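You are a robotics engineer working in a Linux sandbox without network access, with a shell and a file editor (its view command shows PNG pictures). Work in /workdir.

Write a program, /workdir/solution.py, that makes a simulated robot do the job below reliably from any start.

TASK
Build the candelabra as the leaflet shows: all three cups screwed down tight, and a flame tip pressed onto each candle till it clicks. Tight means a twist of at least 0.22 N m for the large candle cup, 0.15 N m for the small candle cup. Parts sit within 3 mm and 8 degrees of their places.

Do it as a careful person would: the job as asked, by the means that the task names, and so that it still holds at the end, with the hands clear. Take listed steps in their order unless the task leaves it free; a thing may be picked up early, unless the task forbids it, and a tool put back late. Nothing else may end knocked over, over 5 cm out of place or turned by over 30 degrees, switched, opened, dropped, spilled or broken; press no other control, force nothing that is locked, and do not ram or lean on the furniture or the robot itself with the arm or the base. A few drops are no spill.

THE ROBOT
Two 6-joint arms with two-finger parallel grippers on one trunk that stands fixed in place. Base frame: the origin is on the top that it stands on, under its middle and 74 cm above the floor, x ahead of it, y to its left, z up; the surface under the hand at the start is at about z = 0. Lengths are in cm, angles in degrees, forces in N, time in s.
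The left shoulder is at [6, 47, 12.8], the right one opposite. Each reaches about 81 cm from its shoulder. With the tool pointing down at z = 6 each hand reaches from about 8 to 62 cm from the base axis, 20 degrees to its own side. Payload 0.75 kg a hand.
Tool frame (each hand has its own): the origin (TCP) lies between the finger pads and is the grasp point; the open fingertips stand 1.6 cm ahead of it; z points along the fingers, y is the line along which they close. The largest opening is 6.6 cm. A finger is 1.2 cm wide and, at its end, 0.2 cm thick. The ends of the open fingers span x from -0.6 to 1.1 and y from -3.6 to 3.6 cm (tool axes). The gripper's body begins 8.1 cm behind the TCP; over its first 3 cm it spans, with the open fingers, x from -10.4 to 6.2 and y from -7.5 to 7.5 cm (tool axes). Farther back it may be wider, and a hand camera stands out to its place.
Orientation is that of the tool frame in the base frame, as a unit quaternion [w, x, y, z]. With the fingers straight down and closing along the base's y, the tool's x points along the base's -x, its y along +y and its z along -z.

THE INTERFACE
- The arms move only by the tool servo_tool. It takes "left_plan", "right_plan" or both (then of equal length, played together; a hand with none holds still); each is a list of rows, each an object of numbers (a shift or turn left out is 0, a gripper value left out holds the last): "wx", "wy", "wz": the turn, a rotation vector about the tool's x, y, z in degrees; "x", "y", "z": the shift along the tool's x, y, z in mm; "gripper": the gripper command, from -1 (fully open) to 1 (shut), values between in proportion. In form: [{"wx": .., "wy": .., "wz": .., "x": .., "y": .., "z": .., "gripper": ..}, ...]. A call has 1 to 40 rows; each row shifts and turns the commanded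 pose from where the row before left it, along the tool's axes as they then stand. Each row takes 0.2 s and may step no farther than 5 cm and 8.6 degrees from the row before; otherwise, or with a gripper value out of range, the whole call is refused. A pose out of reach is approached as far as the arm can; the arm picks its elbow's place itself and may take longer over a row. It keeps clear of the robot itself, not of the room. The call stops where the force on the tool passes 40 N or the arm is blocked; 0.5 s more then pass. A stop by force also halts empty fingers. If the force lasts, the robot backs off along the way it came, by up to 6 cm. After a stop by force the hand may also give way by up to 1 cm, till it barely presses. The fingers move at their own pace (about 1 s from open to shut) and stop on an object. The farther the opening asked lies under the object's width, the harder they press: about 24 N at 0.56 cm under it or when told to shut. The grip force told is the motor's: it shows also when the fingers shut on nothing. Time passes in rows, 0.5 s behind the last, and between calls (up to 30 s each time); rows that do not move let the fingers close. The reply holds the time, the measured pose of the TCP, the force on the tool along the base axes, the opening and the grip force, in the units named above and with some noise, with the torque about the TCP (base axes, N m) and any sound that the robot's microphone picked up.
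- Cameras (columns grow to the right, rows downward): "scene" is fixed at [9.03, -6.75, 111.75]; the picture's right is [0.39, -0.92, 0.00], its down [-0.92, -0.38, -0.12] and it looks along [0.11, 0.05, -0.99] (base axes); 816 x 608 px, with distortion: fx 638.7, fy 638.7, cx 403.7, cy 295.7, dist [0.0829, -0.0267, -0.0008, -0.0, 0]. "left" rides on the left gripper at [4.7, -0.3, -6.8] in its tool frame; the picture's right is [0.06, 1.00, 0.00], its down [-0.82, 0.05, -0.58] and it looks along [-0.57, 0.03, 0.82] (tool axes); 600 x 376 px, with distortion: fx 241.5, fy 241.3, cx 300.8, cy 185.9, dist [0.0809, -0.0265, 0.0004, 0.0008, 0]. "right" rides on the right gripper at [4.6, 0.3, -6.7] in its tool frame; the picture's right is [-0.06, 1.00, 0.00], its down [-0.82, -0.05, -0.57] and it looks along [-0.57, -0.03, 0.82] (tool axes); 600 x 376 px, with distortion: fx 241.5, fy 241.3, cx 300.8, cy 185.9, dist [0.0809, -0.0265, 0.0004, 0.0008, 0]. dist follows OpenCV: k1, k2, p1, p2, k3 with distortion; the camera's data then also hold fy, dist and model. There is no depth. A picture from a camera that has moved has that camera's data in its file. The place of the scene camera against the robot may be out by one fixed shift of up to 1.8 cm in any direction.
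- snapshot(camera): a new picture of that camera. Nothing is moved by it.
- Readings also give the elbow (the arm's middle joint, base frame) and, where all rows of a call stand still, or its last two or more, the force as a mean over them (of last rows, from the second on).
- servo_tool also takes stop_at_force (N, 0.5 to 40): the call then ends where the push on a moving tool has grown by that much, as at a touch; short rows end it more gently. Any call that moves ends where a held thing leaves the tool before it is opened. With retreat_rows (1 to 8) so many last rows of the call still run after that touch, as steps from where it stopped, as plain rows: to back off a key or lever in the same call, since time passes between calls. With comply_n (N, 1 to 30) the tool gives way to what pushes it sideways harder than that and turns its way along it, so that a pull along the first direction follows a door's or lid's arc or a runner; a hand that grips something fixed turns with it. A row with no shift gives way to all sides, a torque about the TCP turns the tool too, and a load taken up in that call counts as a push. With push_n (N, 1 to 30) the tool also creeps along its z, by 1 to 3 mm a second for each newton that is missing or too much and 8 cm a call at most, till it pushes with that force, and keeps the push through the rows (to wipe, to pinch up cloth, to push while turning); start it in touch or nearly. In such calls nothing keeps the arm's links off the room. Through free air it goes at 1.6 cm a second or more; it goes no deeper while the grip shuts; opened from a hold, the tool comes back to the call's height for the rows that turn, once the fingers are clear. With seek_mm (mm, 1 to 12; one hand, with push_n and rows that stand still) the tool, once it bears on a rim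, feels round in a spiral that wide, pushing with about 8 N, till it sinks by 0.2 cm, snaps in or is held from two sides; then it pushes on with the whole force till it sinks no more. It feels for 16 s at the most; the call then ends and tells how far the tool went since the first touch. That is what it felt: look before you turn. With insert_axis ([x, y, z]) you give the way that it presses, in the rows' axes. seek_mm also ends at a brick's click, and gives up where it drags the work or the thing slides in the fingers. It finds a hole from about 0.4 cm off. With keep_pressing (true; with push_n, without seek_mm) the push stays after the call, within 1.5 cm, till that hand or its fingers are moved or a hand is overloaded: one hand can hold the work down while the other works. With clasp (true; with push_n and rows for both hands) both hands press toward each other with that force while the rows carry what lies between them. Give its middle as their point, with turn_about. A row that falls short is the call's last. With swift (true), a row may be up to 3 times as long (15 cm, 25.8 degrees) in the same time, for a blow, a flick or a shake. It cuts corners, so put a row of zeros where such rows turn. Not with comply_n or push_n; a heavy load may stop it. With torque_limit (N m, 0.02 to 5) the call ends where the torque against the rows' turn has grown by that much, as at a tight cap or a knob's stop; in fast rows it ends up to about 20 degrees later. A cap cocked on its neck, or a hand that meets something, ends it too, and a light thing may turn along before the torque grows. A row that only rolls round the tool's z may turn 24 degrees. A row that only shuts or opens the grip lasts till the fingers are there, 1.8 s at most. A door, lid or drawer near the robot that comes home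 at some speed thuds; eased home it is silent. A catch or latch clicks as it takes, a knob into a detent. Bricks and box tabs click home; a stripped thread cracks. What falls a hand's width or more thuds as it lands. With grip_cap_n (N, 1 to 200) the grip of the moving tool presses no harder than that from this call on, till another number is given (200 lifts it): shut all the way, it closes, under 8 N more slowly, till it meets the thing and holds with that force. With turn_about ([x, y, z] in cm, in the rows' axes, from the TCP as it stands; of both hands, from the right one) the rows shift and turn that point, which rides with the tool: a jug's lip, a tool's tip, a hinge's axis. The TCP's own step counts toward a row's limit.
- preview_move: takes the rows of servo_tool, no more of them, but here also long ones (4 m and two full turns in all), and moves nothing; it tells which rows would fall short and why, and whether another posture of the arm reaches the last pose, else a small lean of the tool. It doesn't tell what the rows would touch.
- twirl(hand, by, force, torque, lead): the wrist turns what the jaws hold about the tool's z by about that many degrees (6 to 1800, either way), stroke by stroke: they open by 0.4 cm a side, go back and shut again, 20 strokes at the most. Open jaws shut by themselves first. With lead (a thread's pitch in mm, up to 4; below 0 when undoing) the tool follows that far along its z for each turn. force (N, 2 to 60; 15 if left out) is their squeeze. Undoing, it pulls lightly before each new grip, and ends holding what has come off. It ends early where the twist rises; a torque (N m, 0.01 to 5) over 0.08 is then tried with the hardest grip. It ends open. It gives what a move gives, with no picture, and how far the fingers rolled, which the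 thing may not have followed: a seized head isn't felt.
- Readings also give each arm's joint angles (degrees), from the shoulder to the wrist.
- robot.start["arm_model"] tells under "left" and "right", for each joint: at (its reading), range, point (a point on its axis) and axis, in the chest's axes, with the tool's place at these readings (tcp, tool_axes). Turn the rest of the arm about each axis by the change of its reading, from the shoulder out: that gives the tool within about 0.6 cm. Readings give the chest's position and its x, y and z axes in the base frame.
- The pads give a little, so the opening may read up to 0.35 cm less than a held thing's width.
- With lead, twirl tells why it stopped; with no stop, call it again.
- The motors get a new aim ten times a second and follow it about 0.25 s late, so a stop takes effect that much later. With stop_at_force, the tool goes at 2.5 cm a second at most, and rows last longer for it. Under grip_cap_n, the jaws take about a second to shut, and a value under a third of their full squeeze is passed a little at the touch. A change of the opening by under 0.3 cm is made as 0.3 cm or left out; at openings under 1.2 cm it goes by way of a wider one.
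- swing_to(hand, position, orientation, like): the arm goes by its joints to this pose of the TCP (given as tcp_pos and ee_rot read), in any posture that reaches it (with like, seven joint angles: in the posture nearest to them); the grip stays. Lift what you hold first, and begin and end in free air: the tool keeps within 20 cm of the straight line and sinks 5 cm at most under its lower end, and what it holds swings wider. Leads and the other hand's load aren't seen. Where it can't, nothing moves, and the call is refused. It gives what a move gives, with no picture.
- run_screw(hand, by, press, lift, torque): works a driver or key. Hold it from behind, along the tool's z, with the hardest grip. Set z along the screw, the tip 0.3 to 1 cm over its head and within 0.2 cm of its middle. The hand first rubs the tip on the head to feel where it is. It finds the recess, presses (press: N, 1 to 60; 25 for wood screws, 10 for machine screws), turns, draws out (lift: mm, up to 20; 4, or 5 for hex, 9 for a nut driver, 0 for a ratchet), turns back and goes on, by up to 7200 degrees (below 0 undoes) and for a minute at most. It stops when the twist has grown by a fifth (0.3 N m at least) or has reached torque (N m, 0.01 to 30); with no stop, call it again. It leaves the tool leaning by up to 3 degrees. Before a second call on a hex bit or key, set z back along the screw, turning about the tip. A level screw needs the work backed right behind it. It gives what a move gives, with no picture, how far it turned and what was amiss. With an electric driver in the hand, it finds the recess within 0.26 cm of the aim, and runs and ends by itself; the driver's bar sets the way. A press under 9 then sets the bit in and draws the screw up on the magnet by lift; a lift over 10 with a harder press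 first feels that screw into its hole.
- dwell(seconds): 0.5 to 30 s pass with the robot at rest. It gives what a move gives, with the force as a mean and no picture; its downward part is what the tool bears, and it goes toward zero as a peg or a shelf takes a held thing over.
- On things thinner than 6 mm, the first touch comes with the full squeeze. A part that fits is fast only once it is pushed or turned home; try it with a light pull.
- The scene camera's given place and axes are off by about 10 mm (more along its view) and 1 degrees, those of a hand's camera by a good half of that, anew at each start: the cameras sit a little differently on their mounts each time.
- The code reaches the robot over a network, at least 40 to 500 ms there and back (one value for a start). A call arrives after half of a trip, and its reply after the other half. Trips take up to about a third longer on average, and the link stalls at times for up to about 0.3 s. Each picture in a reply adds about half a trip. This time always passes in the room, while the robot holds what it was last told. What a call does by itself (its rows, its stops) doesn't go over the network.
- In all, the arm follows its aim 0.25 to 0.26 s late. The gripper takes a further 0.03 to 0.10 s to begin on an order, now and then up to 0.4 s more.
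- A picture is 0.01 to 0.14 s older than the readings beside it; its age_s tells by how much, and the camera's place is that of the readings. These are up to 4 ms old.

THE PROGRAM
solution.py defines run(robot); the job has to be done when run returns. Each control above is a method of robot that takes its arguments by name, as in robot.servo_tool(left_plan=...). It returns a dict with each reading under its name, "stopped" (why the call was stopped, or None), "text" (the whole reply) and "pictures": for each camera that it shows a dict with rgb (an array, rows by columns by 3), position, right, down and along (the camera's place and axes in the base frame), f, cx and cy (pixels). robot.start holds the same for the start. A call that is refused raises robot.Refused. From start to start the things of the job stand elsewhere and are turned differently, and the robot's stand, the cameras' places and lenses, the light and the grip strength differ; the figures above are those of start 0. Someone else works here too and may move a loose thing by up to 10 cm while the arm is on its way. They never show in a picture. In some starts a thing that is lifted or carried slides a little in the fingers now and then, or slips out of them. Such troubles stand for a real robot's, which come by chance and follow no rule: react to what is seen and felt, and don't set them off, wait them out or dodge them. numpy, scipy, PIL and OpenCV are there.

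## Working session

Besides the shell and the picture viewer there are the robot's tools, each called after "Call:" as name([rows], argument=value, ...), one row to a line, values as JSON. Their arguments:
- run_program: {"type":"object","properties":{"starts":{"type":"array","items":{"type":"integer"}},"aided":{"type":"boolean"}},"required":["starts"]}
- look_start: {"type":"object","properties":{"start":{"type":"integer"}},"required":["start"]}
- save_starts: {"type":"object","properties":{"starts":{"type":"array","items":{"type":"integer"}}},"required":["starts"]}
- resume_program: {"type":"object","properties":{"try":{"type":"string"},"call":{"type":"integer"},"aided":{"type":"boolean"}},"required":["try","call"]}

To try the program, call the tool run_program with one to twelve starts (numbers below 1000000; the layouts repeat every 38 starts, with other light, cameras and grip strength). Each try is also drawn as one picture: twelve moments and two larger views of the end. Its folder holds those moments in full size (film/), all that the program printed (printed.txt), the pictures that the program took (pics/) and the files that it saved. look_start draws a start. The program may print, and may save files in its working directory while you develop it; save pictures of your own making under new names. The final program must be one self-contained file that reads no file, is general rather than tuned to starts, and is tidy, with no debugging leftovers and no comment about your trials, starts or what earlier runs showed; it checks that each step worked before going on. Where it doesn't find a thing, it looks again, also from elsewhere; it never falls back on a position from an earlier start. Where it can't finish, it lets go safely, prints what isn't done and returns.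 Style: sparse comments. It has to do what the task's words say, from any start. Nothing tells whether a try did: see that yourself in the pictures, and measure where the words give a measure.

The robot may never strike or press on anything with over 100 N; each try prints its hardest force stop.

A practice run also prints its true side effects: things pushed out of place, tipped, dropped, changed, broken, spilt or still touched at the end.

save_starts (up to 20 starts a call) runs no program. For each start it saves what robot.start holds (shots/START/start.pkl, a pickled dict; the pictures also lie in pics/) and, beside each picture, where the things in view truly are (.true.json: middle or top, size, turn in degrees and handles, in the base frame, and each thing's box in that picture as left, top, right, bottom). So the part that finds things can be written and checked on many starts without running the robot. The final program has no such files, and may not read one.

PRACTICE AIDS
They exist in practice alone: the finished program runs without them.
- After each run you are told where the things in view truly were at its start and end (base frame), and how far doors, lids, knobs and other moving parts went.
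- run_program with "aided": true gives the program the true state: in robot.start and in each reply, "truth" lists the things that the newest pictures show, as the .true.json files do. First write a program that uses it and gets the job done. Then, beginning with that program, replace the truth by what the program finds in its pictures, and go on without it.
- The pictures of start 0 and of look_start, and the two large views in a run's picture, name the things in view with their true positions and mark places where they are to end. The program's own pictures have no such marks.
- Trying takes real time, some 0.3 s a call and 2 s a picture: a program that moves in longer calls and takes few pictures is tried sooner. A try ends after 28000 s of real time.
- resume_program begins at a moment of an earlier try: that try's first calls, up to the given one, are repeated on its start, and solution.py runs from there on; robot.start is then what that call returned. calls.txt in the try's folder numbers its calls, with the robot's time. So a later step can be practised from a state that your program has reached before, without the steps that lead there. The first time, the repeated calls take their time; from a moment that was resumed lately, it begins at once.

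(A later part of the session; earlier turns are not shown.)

Call:
run_program(starts=[3,10,18,27,32,39], aided=true)

```text
start 3: the program ran to its end; ended at 109 s after 57 calls; force stops 0; side effects: none; picture: runs/012_start3/film.png
truly, at the start (base frame, cm): candelabra foot middle [28.1, -9.5, 9.9], turned -89.0 degrees; vase column middle [46.2, -2.4, 2.4], turned -44.0 degrees; column bead middle [43.7, -13.8, 1.0], turned 19.0 degrees; arm hub middle [12.9, -9.8, 1.4], turned -123.0 degrees; upper column middle [45.0, -23.1, 2.8], turned 72.0 degrees; large drip pan middle [32.4, -37.5, 2.6], turned -95.0 degrees; candle arm middle [16.8, 26.8, 0.7], turned -7.0 degrees; small drip pan middle [31.7, -45.9, 2.6], turned -95.0 degrees; candle arm middle [44.5, 14.9, 0.7], turned -79.0 degrees; small drip pan middle [33.1, -29.0, 2.6], turned -95.0 degrees; battery candle middle [35.2, -56.5, 3.4], turned -46.0 degrees; battery candle middle [31.3, -19.6, 3.4], turned 119.0 degrees; battery candle middle [23.7, -29.3, 3.4], turned 180.0 degrees; large candle cup middle [11.0, -1.2, 1.7], turned -34.0 degrees; small candle cup middle [8.4, -25.9, 1.7], turned -161.0 degrees; small candle cup middle [46.0, -40.5, 1.7], turned -85.0 degrees
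truly, at the end (base frame, cm): candelabra foot middle [28.1, -9.5, 9.9], turned -89.0 degrees; vase column middle [46.2, -2.4, 2.4], turned -44.0 degrees; column bead middle [43.7, -13.8, 1.0], turned 19.0 degrees; arm hub middle [12.9, -9.8, 1.4], turned -123.0 degrees; upper column middle [45.0, -23.1, 2.8], turned 72.0 degrees; large drip pan middle [32.4, -37.5, 2.6], turned -95.0 degrees; candle arm middle [16.8, 26.8, 0.7], turned -7.0 degrees; small drip pan middle [31.7, -45.9, 2.6], turned -95.0 degrees; candle arm middle [44.5, 14.9, 0.7], turned -79.0 degrees; small drip pan middle [33.1, -29.0, 2.6], turned -95.0 degrees; battery candle middle [35.2, -56.5, 3.4], turned -46.0 degrees; battery candle middle [31.3, -19.6, 3.4], turned 119.0 degrees; battery candle middle [23.7, -29.3, 3.4], turned 180.0 degrees; large candle cup middle [11.0, -1.2, 1.7], turned -34.0 degrees; small candle cup middle [8.4, -25.9, 1.7], turned -161.0 degrees; small candle cup middle [46.0, -40.5, 1.7], turned -85.0 degrees
right 2 0.04 [ 0.36  0.31 -0.36 -0.   -0.05  0.56]
left 2 0.04 [-0.41  0.19 -0.09  0.1   0.01  0.29]
left 1 0.01 [ 0.49  0.2  -0.59 -0.    0.08 -0.21]
left 1 0.02 [-0.06 -0.61 -0.41 -0.55  0.23 -0.11]
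left 2 0.1 [-0.32 -1.4   1.56  0.3  -0.46  0.08]
left 3 0.12 [-0.2   0.49 -0.48  0.48  0.38 -0.87]
left 2 0.05 [-0.42 -0.12  0.06  0.5  -0.14 -0.02]
left 2 0.09 [ 0.13  0.24 -1.21  0.1   0.66 -0.17]
left 2 0.14 [-0.32  0.03 -1.3   0.71  0.35 -0.03]
left 2 0.09 [-0.81  1.02 -0.29  0.   -0.33 -0.71]
left 1 0.01 [-0.2  -0.3   1.05  0.4  -0.55 -0.3 ]
left 2 0.09 [ 0.26 -0.2   0.24  0.25  0.21 -0.31]
left 2 0.04 [-0.56  0.51 -0.56  0.2   0.15 -0.06]
right 1 0.02 [-0.09 -0.61  0.81 -0.2  -0.09 -0.19]
right 1 0.01 [-0.39  0.8  -0.99  0.1   0.08  0.41]
right 1 0.02 [ 0.06 -0.41 -0.21  0.55  0.23  0.31]
right 2 0.13 [ 0.32 -0.7   1.16 -0.4  -0.46  0.22]
right 2 0.11 [ 0.4   0.09 -0.48 -0.38  0.38  0.77]
right 2 0.06 [ 0.52 -0.52  0.56 -0.2  -0.04  0.42]
right 2 0.07 [-0.53 -0.56  0.19 -0.5   0.16 -0.53]
right 2 0.08 [ 0.22 -0.97 -0.2  -0.61  0.05  0.23]
right 2 0.11 [ 0.51 -0.28 -0.69 -0.    0.17  0.61]
right 1 0.01 [ 0.4  -0.1   0.15 -0.1  -0.05  0.4 ]
right 2 0.19 [-0.26 -0.4  -0.26 -0.05 -0.39  0.31]
right 2 0.25 [ 0.06 -0.19 -0.36  0.1  -0.05 -0.64]
[ 27.05 -44.93  24.23] [ 22.71 -47.05  31.11]
[ 27.04 -44.93  24.21] [ 22.7  -47.05  31.09]
[ 27.03 -44.94  24.19] [ 22.7  -47.06  31.08]
[ 27.03 -44.94  24.18] [ 22.7  -47.06  31.07]

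start 10: the program ran to its end; ended at 118 s after 57 calls; force stops 0; side effects: none; picture: runs/012_start10/film.png
truly, at the start (base frame, cm): candelabra foot middle [34.4, -5.1, 9.9], turned -179.0 degrees; vase column middle [31.1, 7.7, 2.4], turned -1.0 degrees; column bead middle [16.7, -31.1, 1.0], turned 113.0 degrees; arm hub middle [10.6, 22.3, 1.4], turned 166.0 degrees; upper column middle [13.0, 2.9, 2.8], turned -71.0 degrees; large drip pan middle [30.1, -26.0, 2.6], turned -90.0 degrees; candle arm middle [44.3, 38.8, 1.5], turned 63.0 degrees; small drip pan middle [30.1, -34.5, 2.6], turned -90.0 degrees; candle arm middle [42.2, 13.5, 0.7], turned -100.0 degrees; small drip pan middle [30.1, -17.5, 2.6], turned -90.0 degrees; battery candle middle [42.2, -16.0, 3.4], turned -168.0 degrees; battery candle middle [22.3, -26.5, 3.4], turned -90.0 degrees; battery candle middle [18.9, -5.6, 3.4], turned -32.0 degrees; large candle cup middle [8.6, -5.0, 1.7], turned 38.0 degrees; small candle cup middle [46.3, -25.7, 1.7], turned -14.0 degrees; small candle cup middle [10.1, -30.4, 1.7], turned 75.0 degrees
truly, at the end (base frame, cm): candelabra foot middle [34.4, -5.1, 9.9], turned -179.0 degrees; vase column middle [31.1, 7.7, 2.4], turned -1.0 degrees; column bead middle [16.7, -31.1, 1.0], turned 113.0 degrees; arm hub middle [10.6, 22.3, 1.4], turned 166.0 degrees; upper column middle [13.0, 2.9, 2.8], turned -71.0 degrees; large drip pan middle [30.1, -26.0, 2.6], turned -90.0 degrees; candle arm middle [44.3, 38.8, 1.5], turned 63.0 degrees; small drip pan middle [30.1, -34.5, 2.6], turned -90.0 degrees; candle arm middle [42.2, 13.5, 0.7], turned -100.0 degrees; small drip pan middle [30.1, -17.5, 2.6], turned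 -90.0 degrees; battery candle middle [42.2, -16.0, 3.4], turned -168.0 degrees; battery candle middle [22.3, -26.5, 3.4], turned -90.0 degrees; battery candle middle [18.9, -5.6, 3.4], turned -32.0 degrees; large candle cup middle [8.6, -5.0, 1.7], turned 38.0 degrees; small candle cup middle [46.3, -25.7, 1.7], turned -14.0 degrees; small candle cup middle [10.1, -30.4, 1.7], turned 75.0 degrees
right 2 0.11 [ 0.26  0.31 -0.76 -0.2   0.45  0.46]
left 1 0.02 [-0.21 -0.21 -0.29  0.1  -0.09  0.19]
left 1 0.01 [ 0.59  0.5  -0.39 -0.1  -0.12 -0.21]
left 1 0.01 [-0.06 -0.11 -0.51 -0.25  0.23 -0.31]
left 2 0.11 [-0.52 -1.    1.36  0.1  -0.36 -0.12]
left 2 0.15 [ 0.5   0.79 -0.58 -0.32 -0.32  0.13]
left 2 0.07 [-0.62 -0.12  0.06  0.2  -0.04 -0.32]
left 2 0.08 [ 0.33 -0.76  0.59  0.2  -0.64 -0.37]
left 2 0.14 [-0.42 -0.07 -1.2   0.81  0.35 -0.73]
left 2 0.07 [-0.31  0.72 -0.69  0.    0.37 -0.31]
left 1 0.03 [-0.3  -0.4   0.95  0.3   0.05 -0.2 ]
left 2 0.09 [ 0.46 -0.6   0.74  0.15 -0.19 -0.11]
left 2 0.05 [-0.46  0.41 -0.56  0.    0.05  0.34]
right 1 0.02 [-0.09 -0.41  0.21  0.    0.01  0.01]
right 1 0.01 [-0.09  0.4  -0.79  0.    0.18  0.41]
right 1 0.02 [-0.14 -0.71 -0.21  0.35 -0.07  0.51]
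right 2 0.13 [ 0.22 -0.5   0.26  0.1   0.04  0.22]
right 2 0.07 [-0.5   0.69 -0.58  0.12  0.28 -0.13]
right 2 0.06 [ 0.32 -0.52  0.56 -0.2   0.06  0.42]
right 2 0.07 [-0.03 -1.26  1.69 -0.3  -0.64 -0.13]
right 2 0.06 [ 0.52 -0.37 -1.1  -0.51  0.25  0.43]
right 2 0.13 [ 0.81 -0.28 -0.69 -0.    0.17  0.91]
right 1 0.01 [ 0.2  -0.7   1.15 -0.3  -0.05  0.4 ]
right 2 0.18 [-0.46 -0.4  -0.66 -0.05 -0.19  0.01]
right 2 0.23 [-0.04 -0.29 -0.66 -0.1   0.15 -0.44]
[ 27.09 -45.05  24.4 ] [ 22.85 -47.24  31.3 ]
[ 27.08 -45.06  24.38] [ 22.85 -47.24  31.28]
[ 27.06 -45.06  24.36] [ 22.84 -47.25  31.26]
[ 27.06 -45.06  24.34] [ 22.84 -47.25  31.25]

start 18: the program ran to its end; ended at 113 s after 57 calls; force stops 0; side effects: none; picture: runs/012_start18/film.png
truly, at the start (base frame, cm): candelabra foot middle [28.2, -1.6, 9.9], turned 121.0 degrees; vase column middle [46.0, 10.9, 2.4], turned 178.0 degrees; column bead middle [10.2, -11.8, 1.0], turned -161.0 degrees; arm hub middle [23.5, 30.1, 1.4], turned 133.0 degrees; upper column middle [52.5, -32.0, 2.8], turned 100.0 degrees; large drip pan middle [35.1, -26.0, 2.6], turned -90.0 degrees; candle arm middle [10.2, 28.3, 0.7], turned -51.0 degrees; small drip pan middle [35.1, -34.5, 2.6], turned -90.0 degrees; candle arm middle [35.8, 15.7, 2.7], turned 150.0 degrees; small drip pan middle [35.1, -17.5, 2.6], turned -90.0 degrees; battery candle middle [39.0, -44.3, 3.4], turned -51.0 degrees; battery candle middle [49.5, -38.3, 3.4], turned -158.0 degrees; battery candle middle [14.3, -27.3, 3.4], turned 142.0 degrees; large candle cup middle [17.1, 12.6, 1.7], turned -109.0 degrees; small candle cup middle [18.1, -19.3, 1.7], turned -80.0 degrees; small candle cup middle [21.5, -45.1, 1.7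], turned 165.0 degrees
truly, at the end (base frame, cm): candelabra foot middle [28.2, -1.6, 9.9], turned 121.0 degrees; vase column middle [46.0, 10.9, 2.4], turned 178.0 degrees; column bead middle [10.2, -11.8, 1.0], turned -161.0 degrees; arm hub middle [23.5, 30.1, 1.4], turned 133.0 degrees; upper column middle [52.5, -32.0, 2.8], turned 100.0 degrees; large drip pan middle [35.1, -26.0, 2.6], turned -90.0 degrees; candle arm middle [10.2, 28.3, 0.7], turned -51.0 degrees; small drip pan middle [35.1, -34.5, 2.6], turned -90.0 degrees; candle arm middle [35.8, 15.7, 2.7], turned 150.0 degrees; small drip pan middle [35.1, -17.5, 2.6], turned -90.0 degrees; battery candle middle [39.0, -44.3, 3.4], turned -51.0 degrees; battery candle middle [49.5, -38.3, 3.4], turned -158.0 degrees; battery candle middle [14.3, -27.3, 3.4], turned 142.0 degrees; large candle cup middle [17.1, 12.6, 1.7], turned -109.0 degrees; small candle cup middle [18.1, -19.3, 1.7], turned -80.0 degrees; small candle cup middle [21.5, -45.1, 1.7], turned 165.0 degrees
right 1 0.04 [ 0.56  0.41 -0.76 -0.2   0.45  0.46]
left 2 0.04 [-0.31 -0.31 -0.59  0.1   0.31  0.39]
left 1 0.01 [ 0.19  0.4  -0.49  0.1  -0.02 -0.41]
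left 1 0.01 [ 0.04 -0.41 -0.41 -0.15  0.23 -0.71]
left 2 0.1 [-0.42 -0.7   0.66  0.3  -0.36 -0.22]
left 2 0.07 [ 0.7   0.49 -0.88 -0.72  0.68  0.43]
left 2 0.06 [-0.52 -0.72  1.16  0.3  -0.54 -0.02]
left 2 0.09 [-0.07 -0.56  0.29  0.4  -0.14 -0.07]
left 3 0.15 [-0.62 -0.37 -1.5   0.81  0.25 -0.33]
left 2 0.06 [-0.31 -0.38 -0.39 -0.2   0.57 -0.31]
left 1 0.02 [-0.1  -0.6   0.75  0.1  -0.15 -0.1 ]
left 2 0.09 [ 0.46 -0.4   0.34 -0.05  0.01 -0.11]
left 2 0.05 [-0.16  0.51 -0.66 -0.1   0.15  0.84]
right 1 0.02 [-0.09 -0.31  0.41  0.    0.01 -0.19]
right 1 0.01 [-0.19  0.7  -0.59 -0.1  -0.02  0.61]
right 1 0.02 [-0.24 -0.31 -0.61  0.45  0.33  0.51]
right 2 0.13 [ 0.32 -0.8   0.76 -0.2  -0.36  0.22]
right 2 0.06 [-0.4   0.69 -0.58 -0.08  0.28 -0.13]
right 2 0.06 [ 0.62 -0.62  0.56 -0.4  -0.04  0.62]
right 2 0.07 [-0.53 -0.56  0.69 -0.4  -0.44 -0.33]
right 2 0.09 [ 0.22 -0.47 -0.5  -0.71  0.05  0.43]
right 2 0.14 [ 0.21 -0.78 -0.29  0.2   0.27  0.61]
right 1 0.02 [ 0.4  -0.8   0.65 -0.1  -0.05  0.3 ]
right 2 0.19 [-0.46 -0.6  -0.56  0.15  0.01  0.51]
right 2 0.23 [ 0.66 -0.59 -0.56 -0.    0.25 -0.14]
[ 26.89 -44.79  24.45] [ 22.66 -47.03  31.36]
[ 26.89 -44.8   24.42] [ 22.66 -47.03  31.34]
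[ 26.86 -44.82  24.41] [ 22.65 -47.04  31.32]
[ 26.85 -44.82  24.4 ] [ 22.65 -47.05  31.31]

start 27: the program ran to its end; ended at 130 s after 57 calls; force stops 0; side effects: none; picture: runs/012_start27/film.png
truly, at the start (base frame, cm): candelabra foot middle [32.2, 2.9, 9.9], turned -180.0 degrees; vase column middle [42.8, -5.6, 2.4], turned -126.0 degrees; column bead middle [26.0, -10.3, 1.0], turned -140.0 degrees; arm hub middle [43.8, 3.8, 1.4], turned -88.0 degrees; upper column middle [36.6, -9.8, 2.8], turned -129.0 degrees; large drip pan middle [34.5, -26.0, 2.6], turned -94.0 degrees; candle arm middle [38.1, 20.7, 3.1], turned 155.0 degrees; small drip pan middle [34.0, -34.5, 2.6], turned -94.0 degrees; candle arm middle [12.9, -0.5, 0.7], turned 101.0 degrees; small drip pan middle [35.1, -17.5, 2.6], turned -94.0 degrees; battery candle middle [12.2, -30.7, 3.4], turned -13.0 degrees; battery candle middle [48.3, -29.1, 3.4], turned 99.0 degrees; large candle cup middle [19.4, 31.4, 1.7], turned -49.0 degrees; small candle cup middle [20.6, -21.6, 1.7], turned -122.0 degrees; small candle cup middle [47.7, -21.5, 1.7], turned 149.0 degrees; flame tip middle [32.8, 32.5, 3.7], turned -100.0 degrees
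truly, at the end (base frame, cm): candelabra foot middle [32.2, 2.9, 9.9], turned -180.0 degrees; vase column middle [42.8, -5.6, 2.4], turned -126.0 degrees; column bead middle [26.0, -10.3, 1.0], turned -140.0 degrees; arm hub middle [43.8, 3.8, 1.4], turned -88.0 degrees; upper column middle [36.6, -9.8, 2.8], turned -129.0 degrees; large drip pan middle [34.5, -26.0, 2.6], turned -94.0 degrees; candle arm middle [38.1, 20.7, 3.1], turned 155.0 degrees; small drip pan middle [34.0, -34.5, 2.6], turned -94.0 degrees; candle arm middle [12.9, -0.5, 0.7], turned 101.0 degrees; small drip pan middle [35.1, -17.5, 2.6], turned -94.0 degrees; battery candle middle [22.1, -45.1, 3.4], turned -40.0 degrees; battery candle middle [12.2, -30.7, 3.4], turned -13.0 degrees; battery candle middle [48.3, -29.1, 3.4], turned 99.0 degrees; large candle cup middle [19.4, 31.4, 1.7], turned -49.0 degrees; small candle cup middle [20.6, -21.6, 1.7], turned -122.0 degrees; small candle cup middle [47.7, -21.5, 1.7], turned 149.0 degrees
right 1 0.04 [ 0.96  0.31 -0.56 -0.1   0.05  1.36]
left 2 0.04 [-0.11  0.19 -0.49 -0.    0.01  0.59]
left 1 0.01 [ 0.59  0.5  -0.69 -0.    0.08 -0.01]
left 1 0.02 [-0.16 -0.51 -0.11 -0.35 -0.17 -0.41]
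left 2 0.1 [-0.82 -0.3   0.36  0.4  -0.16 -0.52]
left 3 0.11 [ 0.5   0.29 -0.18 -0.32  0.48 -0.37]
left 2 0.06 [-0.22 -0.72  0.96  0.2  -0.34 -0.32]
left 2 0.09 [ 0.63 -0.56 -0.11 -0.1   0.26 -0.07]
left 3 0.1 [-0.72 -0.27 -1.    0.41  0.05 -0.53]
left 2 0.12 [-0.41 -0.58 -0.39  0.1   0.27 -0.41]
left 1 0.02 [ 0.3  -0.1  -0.05  0.1   0.25  0.1 ]
left 2 0.09 [ 0.46 -0.7   0.94  0.05 -0.39 -0.21]
left 2 0.05 [-0.36  0.11 -0.66 -0.1   0.35  0.24]
right 1 0.03 [-0.29 -0.41  0.81  0.   -0.29 -0.59]
right 1 0.01 [-0.19  0.3  -0.39  0.   -0.42  0.51]
right 1 0.01 [-0.04 -0.41 -0.41  0.45 -0.17  0.21]
right 2 0.12 [ 0.22 -1.1   1.36 -0.2  -0.86  0.22]
right 2 0.06 [-0.9   0.29 -0.88  0.92  0.38 -1.33]
right 2 0.06 [ 0.32 -1.02  1.46 -0.2  -0.74  0.22]
right 2 0.07 [-0.03 -0.36 -0.61 -0.4   0.56 -0.33]
right 3 0.25 [ 0.42 -0.87 -0.4  -0.21 -0.25  0.23]
right 2 0.26 [ 0.51 -0.48 -0.49  0.1  -0.53  0.71]
right 1 0.02 [ 0.3  -0.6   0.25 -0.1   0.35  0.3 ]
right 2 0.19 [-0.36 -0.8  -0.96  0.05  0.31  0.51]
right 2 0.21 [-0.24 -0.49 -0.66  0.1   0.65 -1.04]
[ 26.85 -45.1   24.54] [ 22.59 -47.37  31.45]
[ 26.84 -45.11  24.51] [ 22.59 -47.38  31.42]
[ 26.83 -45.1   24.49] [ 22.59 -47.38  31.4 ]
[ 26.83 -45.11  24.46] [ 22.55 -47.39  31.35]

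start 32: the program ran to its end; ended at 120 s after 57 calls; force stops 0; side effects: none; picture: runs/012_start32/film.png
truly, at the start (base frame, cm): candelabra foot middle [13.2, -16.8, 9.9], turned -105.0 degrees; vase column middle [19.2, -4.3, 2.4], turned 43.0 degrees; column bead middle [15.6, 2.7, 1.0], turned -36.0 degrees; arm hub middle [-0.7, 24.1, 1.4], turned 73.0 degrees; upper column middle [34.9, -51.0, 2.8], turned -69.0 degrees; large drip pan middle [30.1, -31.0, 2.6], turned -90.0 degrees; candle arm middle [13.7, 30.4, 0.7], turned -25.0 degrees; small drip pan middle [30.1, -39.5, 2.6], turned -90.0 degrees; candle arm middle [39.2, 17.7, 3.1], turned 153.0 degrees; small drip pan middle [30.1, -22.5, 2.6], turned -90.0 degrees; battery candle middle [18.7, -32.4, 3.4], turned -7.0 degrees; battery candle middle [32.3, 0.4, 3.4], turned 151.0 degrees; battery candle middle [43.7, -22.5, 3.4], turned -53.0 degrees; large candle cup middle [16.3, 11.1, 1.7], turned -40.0 degrees; small candle cup middle [47.8, -35.4, 1.7], turned 114.0 degrees; small candle cup middle [29.9, -11.0, 1.7], turned 150.0 degrees
truly, at the end (base frame, cm): candelabra foot middle [13.2, -16.8, 9.9], turned -105.0 degrees; vase column middle [19.2, -4.3, 2.4], turned 43.0 degrees; column bead middle [15.6, 2.7, 1.0], turned -36.0 degrees; arm hub middle [-0.7, 24.1, 1.4], turned 73.0 degrees; upper column middle [34.9, -51.0, 2.8], turned -69.0 degrees; large drip pan middle [30.1, -31.0, 2.6], turned -90.0 degrees; candle arm middle [13.7, 30.4, 0.7], turned -25.0 degrees; small drip pan middle [30.1, -39.5, 2.6], turned -90.0 degrees; candle arm middle [39.2, 17.7, 3.1], turned 153.0 degrees; small drip pan middle [30.1, -22.5, 2.6], turned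 -90.0 degrees; battery candle middle [18.7, -32.4, 3.4], turned -7.0 degrees; battery candle middle [32.3, 0.4, 3.4], turned 151.0 degrees; battery candle middle [43.7, -22.5, 3.4], turned -53.0 degrees; large candle cup middle [16.3, 11.1, 1.7], turned -40.0 degrees; small candle cup middle [47.8, -35.4, 1.7], turned 114.0 degrees; small candle cup middle [29.9, -11.0, 1.7], turned 150.0 degrees
right 1 0.01 [ 0.36  0.31 -0.26 -0.1   0.15  0.56]
left 2 0.05 [-0.31  0.69 -0.79 -0.1   0.31  0.49]
left 1 0.01 [ 0.19  0.4  -0.29 -0.    0.08 -0.41]
left 1 0.01 [ 0.04 -0.21 -0.41 -0.35  0.53 -0.51]
left 2 0.09 [-0.32 -0.8   1.06  0.2  -0.46 -0.42]
left 2 0.07 [-0.1   0.19 -0.18  0.28  0.08 -0.37]
left 2 0.05 [-0.32 -0.62  0.46  0.3  -0.34 -0.12]
left 2 0.07 [ 0.13 -0.66  0.59  0.1  -0.24 -0.37]
left 3 0.14 [-0.42 -0.47 -0.8   0.81  0.35 -0.43]
left 2 0.07 [-0.21  0.22 -0.39 -0.5  -0.03 -0.11]
left 1 0.02 [-0.1  -0.5   0.75 -0.1  -0.25 -0.1 ]
left 2 0.08 [ 0.26 -0.7   0.64  0.15 -0.19 -0.21]
left 2 0.04 [-0.16  0.11 -0.16 -0.2  -0.25  0.64]
right 1 0.02 [-0.19 -0.41  0.61  0.1  -0.19 -0.29]
right 1 0.01 [-0.39  0.3  -0.19  0.1  -0.22  0.41]
right 1 0.01 [ 0.16 -0.21 -0.51  0.55  0.33  0.41]
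right 2 0.13 [ 0.32 -0.8   1.06 -0.1  -0.56  0.32]
right 2 0.06 [-0.6   0.69 -0.78  0.52  0.28 -0.43]
right 2 0.06 [ 0.62 -0.32  0.26 -0.4   0.06  0.32]
right 2 0.07 [-0.33 -0.56  0.19 -0.1   0.06 -0.53]
right 2 0.12 [ 0.22 -0.47 -0.2  -0.51 -0.15  0.13]
right 2 0.14 [ 0.31 -0.68 -0.29 -0.   -0.03  0.11]
right 1 0.02 [ 0.3  -0.8   0.45 -0.3  -0.15  0.3 ]
right 2 0.19 [-0.36 -0.6  -0.26 -0.15 -0.19  0.41]
right 2 0.26 [ 0.06 -0.49 -0.26 -0.    0.15 -0.34]
[ 26.96 -45.    24.31] [ 22.7  -47.04  31.22]
[ 26.96 -45.01  24.3 ] [ 22.7  -47.04  31.21]
[ 26.95 -45.02  24.29] [ 22.7  -47.04  31.19]
[ 26.95 -45.02  24.27] [ 22.7  -47.04  31.18]

start 39: the program ran to its end; ended at 111 s after 57 calls; force stops 0; side effects: none; picture: runs/012_start39/film.png
truly, at the start (base frame, cm): candelabra foot middle [20.3, 17.1, 9.9], turned -38.0 degrees; vase column middle [34.8, 6.8, 2.4], turned 163.0 degrees; column bead middle [37.4, -5.3, 1.0], turned 92.0 degrees; arm hub middle [26.3, 30.7, 1.4], turned -95.0 degrees; upper column middle [28.1, -6.1, 2.8], turned 28.0 degrees; large drip pan middle [33.6, -27.4, 2.6], turned -99.0 degrees; candle arm middle [47.7, 21.1, 0.7], turned -92.0 degrees; small drip pan middle [32.2, -35.8, 2.6], turned -99.0 degrees; candle arm middle [31.4, 38.8, 0.7], turned -126.0 degrees; small drip pan middle [34.9, -19.0, 2.6], turned -99.0 degrees; battery candle middle [20.8, -45.3, 3.4], turned -49.0 degrees; battery candle middle [18.9, -4.0, 3.4], turned 133.0 degrees; battery candle middle [43.8, -9.8, 3.4], turned -94.0 degrees; large candle cup middle [18.6, 34.3, 1.7], turned -178.0 degrees; small candle cup middle [16.4, -36.4, 1.7], turned -132.0 degrees; small candle cup middle [40.1, -48.6, 1.7], turned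 87.0 degrees
truly, at the end (base frame, cm): candelabra foot middle [20.3, 17.1, 9.9], turned -38.0 degrees; vase column middle [34.8, 6.8, 2.4], turned 163.0 degrees; column bead middle [37.4, -5.3, 1.0], turned 92.0 degrees; arm hub middle [26.3, 30.7, 1.4], turned -95.0 degrees; upper column middle [28.1, -6.1, 2.8], turned 28.0 degrees; large drip pan middle [33.6, -27.4, 2.6], turned -99.0 degrees; candle arm middle [47.7, 21.1, 0.7], turned -92.0 degrees; small drip pan middle [32.2, -35.8, 2.6], turned -99.0 degrees; candle arm middle [31.4, 38.8, 0.7], turned -126.0 degrees; small drip pan middle [34.9, -19.0, 2.6], turned -99.0 degrees; battery candle middle [20.8, -45.3, 3.4], turned -49.0 degrees; battery candle middle [18.9, -4.0, 3.4], turned 133.0 degrees; battery candle middle [43.8, -9.8, 3.4], turned -94.0 degrees; large candle cup middle [18.6, 34.3, 1.7], turned -178.0 degrees; small candle cup middle [16.4, -36.4, 1.7], turned -132.0 degrees; small candle cup middle [40.1, -48.6, 1.7], turned 87.0 degrees
right 2 0.16 [ 0.86  0.11 -0.16 -0.3  -0.35  1.16]
left 1 0.02 [ 0.49 -0.51  0.61 -0.1  -0.19  0.59]
left 1 0.01 [ 0.09  0.5  -0.29 -0.1  -0.12 -0.21]
left 1 0.01 [-0.16 -0.51 -0.31 -0.65 -0.07 -0.41]
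left 2 0.1 [-0.32 -0.7   0.76  0.2  -0.26 -0.32]
left 2 0.06 [ 0.7   0.39 -0.48 -0.62  0.08  0.53]
left 2 0.06 [-0.62 -0.52  0.46  0.3  -0.04 -0.12]
left 2 0.08 [-0.07 -0.46 -0.01  0.3   0.26 -0.47]
left 2 0.27 [-0.12 -0.37 -0.6   0.51 -0.05  0.27]
left 2 0.08 [-0.21  0.72 -0.79 -0.1  -0.13  0.19]
left 1 0.02 [-0.6  -0.2   0.15  0.2  -0.05 -0.4 ]
left 2 0.08 [ 0.36 -0.2  -0.16  0.15  0.21 -0.31]
left 2 0.04 [-0.16  0.41 -0.76  0.    0.35  0.34]
right 1 0.02 [-0.09 -0.41  0.61  0.   -0.39  0.01]
right 1 0.01 [-0.09  0.4  -0.29  0.1  -0.12  0.81]
right 1 0.01 [ 0.06 -0.71 -0.11  0.15  0.13  0.61]
right 2 0.14 [ 0.42 -0.4   0.36 -0.1  -0.06  0.02]
right 2 0.06 [-0.1   0.39 -0.48  0.22  0.58 -0.13]
right 2 0.1 [ 0.32 -0.52  0.66  0.1  -0.44  0.22]
right 2 0.07 [-0.13 -0.56  0.19 -0.1  -0.04 -0.03]
right 2 0.12 [ 0.12 -0.67 -0.2  -0.11  0.05 -0.07]
right 2 0.16 [ 0.41 -0.28 -0.19 -0.   -0.33  0.21]
right 1 0.02 [ 0.2  -0.6   0.65 -0.3   0.05  0.  ]
right 2 0.19 [-0.46 -0.6  -0.56  0.15 -0.09  0.11]
right 2 0.27 [ 0.36 -0.29 -0.56 -0.    0.05 -0.54]
[ 27.02 -44.86  24.34] [ 22.79 -46.98  31.24]
[ 27.01 -44.87  24.33] [ 22.79 -46.98  31.22]
[ 27.01 -44.87  24.31] [ 22.79 -46.99  31.2 ]
[ 27.01 -44.91  24.32] [ 22.78 -46.99  31.19]
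```

```bash
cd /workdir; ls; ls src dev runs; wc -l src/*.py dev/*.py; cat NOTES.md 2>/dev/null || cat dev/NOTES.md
```

```text
NOTES.md
dev
pics
runs
shots
solution.py
src
start0
v
dev:
__pycache__
core.py
fing.py
harness.py
kin.py
lib.py
models.py
prof.py
sheet.py
t1.py
t10.py
t11.py
t2.py
t3.py
t4.py
t5.py
t6.py
t7.py
t8.py
t9.py
vis.py

runs:
002_start1
004_start1
005_start1
006_start1
006_start115
006_start39
006_start77
007_start2
008_start14
008_start2
009_start2
010_start2
011_start1
011_start2
011_start3
011_start40
012_start10
012_start18
012_start27
012_start3
012_start32
012_start39

src:
a_geom.py
b_shapes.py
c_parts.py
d_vision.py
e_arm.py
f_plan.py
h_bench.py
   87 src/a_geom.py
  124 src/b_shapes.py
   66 src/c_parts.py
  193 src/d_vision.py
  216 src/e_arm.py
   93 src/f_plan.py
   20 src/h_bench.py
   23 dev/core.py
   52 dev/fing.py
   15 dev/harness.py
   50 dev/kin.py
   83 dev/lib.py
   12 dev/models.py
   52 dev/prof.py
    8 dev/sheet.py
   17 dev/t1.py
   28 dev/t10.py
   24 dev/t11.py
   34 dev/t2.py
   20 dev/t3.py
   11 dev/t4.py
   16 dev/t5.py
   16 dev/t6.py
    9 dev/t7.py
   34 dev/t8.py
   21 dev/t9.py
   88 dev/vis.py
 1412 total
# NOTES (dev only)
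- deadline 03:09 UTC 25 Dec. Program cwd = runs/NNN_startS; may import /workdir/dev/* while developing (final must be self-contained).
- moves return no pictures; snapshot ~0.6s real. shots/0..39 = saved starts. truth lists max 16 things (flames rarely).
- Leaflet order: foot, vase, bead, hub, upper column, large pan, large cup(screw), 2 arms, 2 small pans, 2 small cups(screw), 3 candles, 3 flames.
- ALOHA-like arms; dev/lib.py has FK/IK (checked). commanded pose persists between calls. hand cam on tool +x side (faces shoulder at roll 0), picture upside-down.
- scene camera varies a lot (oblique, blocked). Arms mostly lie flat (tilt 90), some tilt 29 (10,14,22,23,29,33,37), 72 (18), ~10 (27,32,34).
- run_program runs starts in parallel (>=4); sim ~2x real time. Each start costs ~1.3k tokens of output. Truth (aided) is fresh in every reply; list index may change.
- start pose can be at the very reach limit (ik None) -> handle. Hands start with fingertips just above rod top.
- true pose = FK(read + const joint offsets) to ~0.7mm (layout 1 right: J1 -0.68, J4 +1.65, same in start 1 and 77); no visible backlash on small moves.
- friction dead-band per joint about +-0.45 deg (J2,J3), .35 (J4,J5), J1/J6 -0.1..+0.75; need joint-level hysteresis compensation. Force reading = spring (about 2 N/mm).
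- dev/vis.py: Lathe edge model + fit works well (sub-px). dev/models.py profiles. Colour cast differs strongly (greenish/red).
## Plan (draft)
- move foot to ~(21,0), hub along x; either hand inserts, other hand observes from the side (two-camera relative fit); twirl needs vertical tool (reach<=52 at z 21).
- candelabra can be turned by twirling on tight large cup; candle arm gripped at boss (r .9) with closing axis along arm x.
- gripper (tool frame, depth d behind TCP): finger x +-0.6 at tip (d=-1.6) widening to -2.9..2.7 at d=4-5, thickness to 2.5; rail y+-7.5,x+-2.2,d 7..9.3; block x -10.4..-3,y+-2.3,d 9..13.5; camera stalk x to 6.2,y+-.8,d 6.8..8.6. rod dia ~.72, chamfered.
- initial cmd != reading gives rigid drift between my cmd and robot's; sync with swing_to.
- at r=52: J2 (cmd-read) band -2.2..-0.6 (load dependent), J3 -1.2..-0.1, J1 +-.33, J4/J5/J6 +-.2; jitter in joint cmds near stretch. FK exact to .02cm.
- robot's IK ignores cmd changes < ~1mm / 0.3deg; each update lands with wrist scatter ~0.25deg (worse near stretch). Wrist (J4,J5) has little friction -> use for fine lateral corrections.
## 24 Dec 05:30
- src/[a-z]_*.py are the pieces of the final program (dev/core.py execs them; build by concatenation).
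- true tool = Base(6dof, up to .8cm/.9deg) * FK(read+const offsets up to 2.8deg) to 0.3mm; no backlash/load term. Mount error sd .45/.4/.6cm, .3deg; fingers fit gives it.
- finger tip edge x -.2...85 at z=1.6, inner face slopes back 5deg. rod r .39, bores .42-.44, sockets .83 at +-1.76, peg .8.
```

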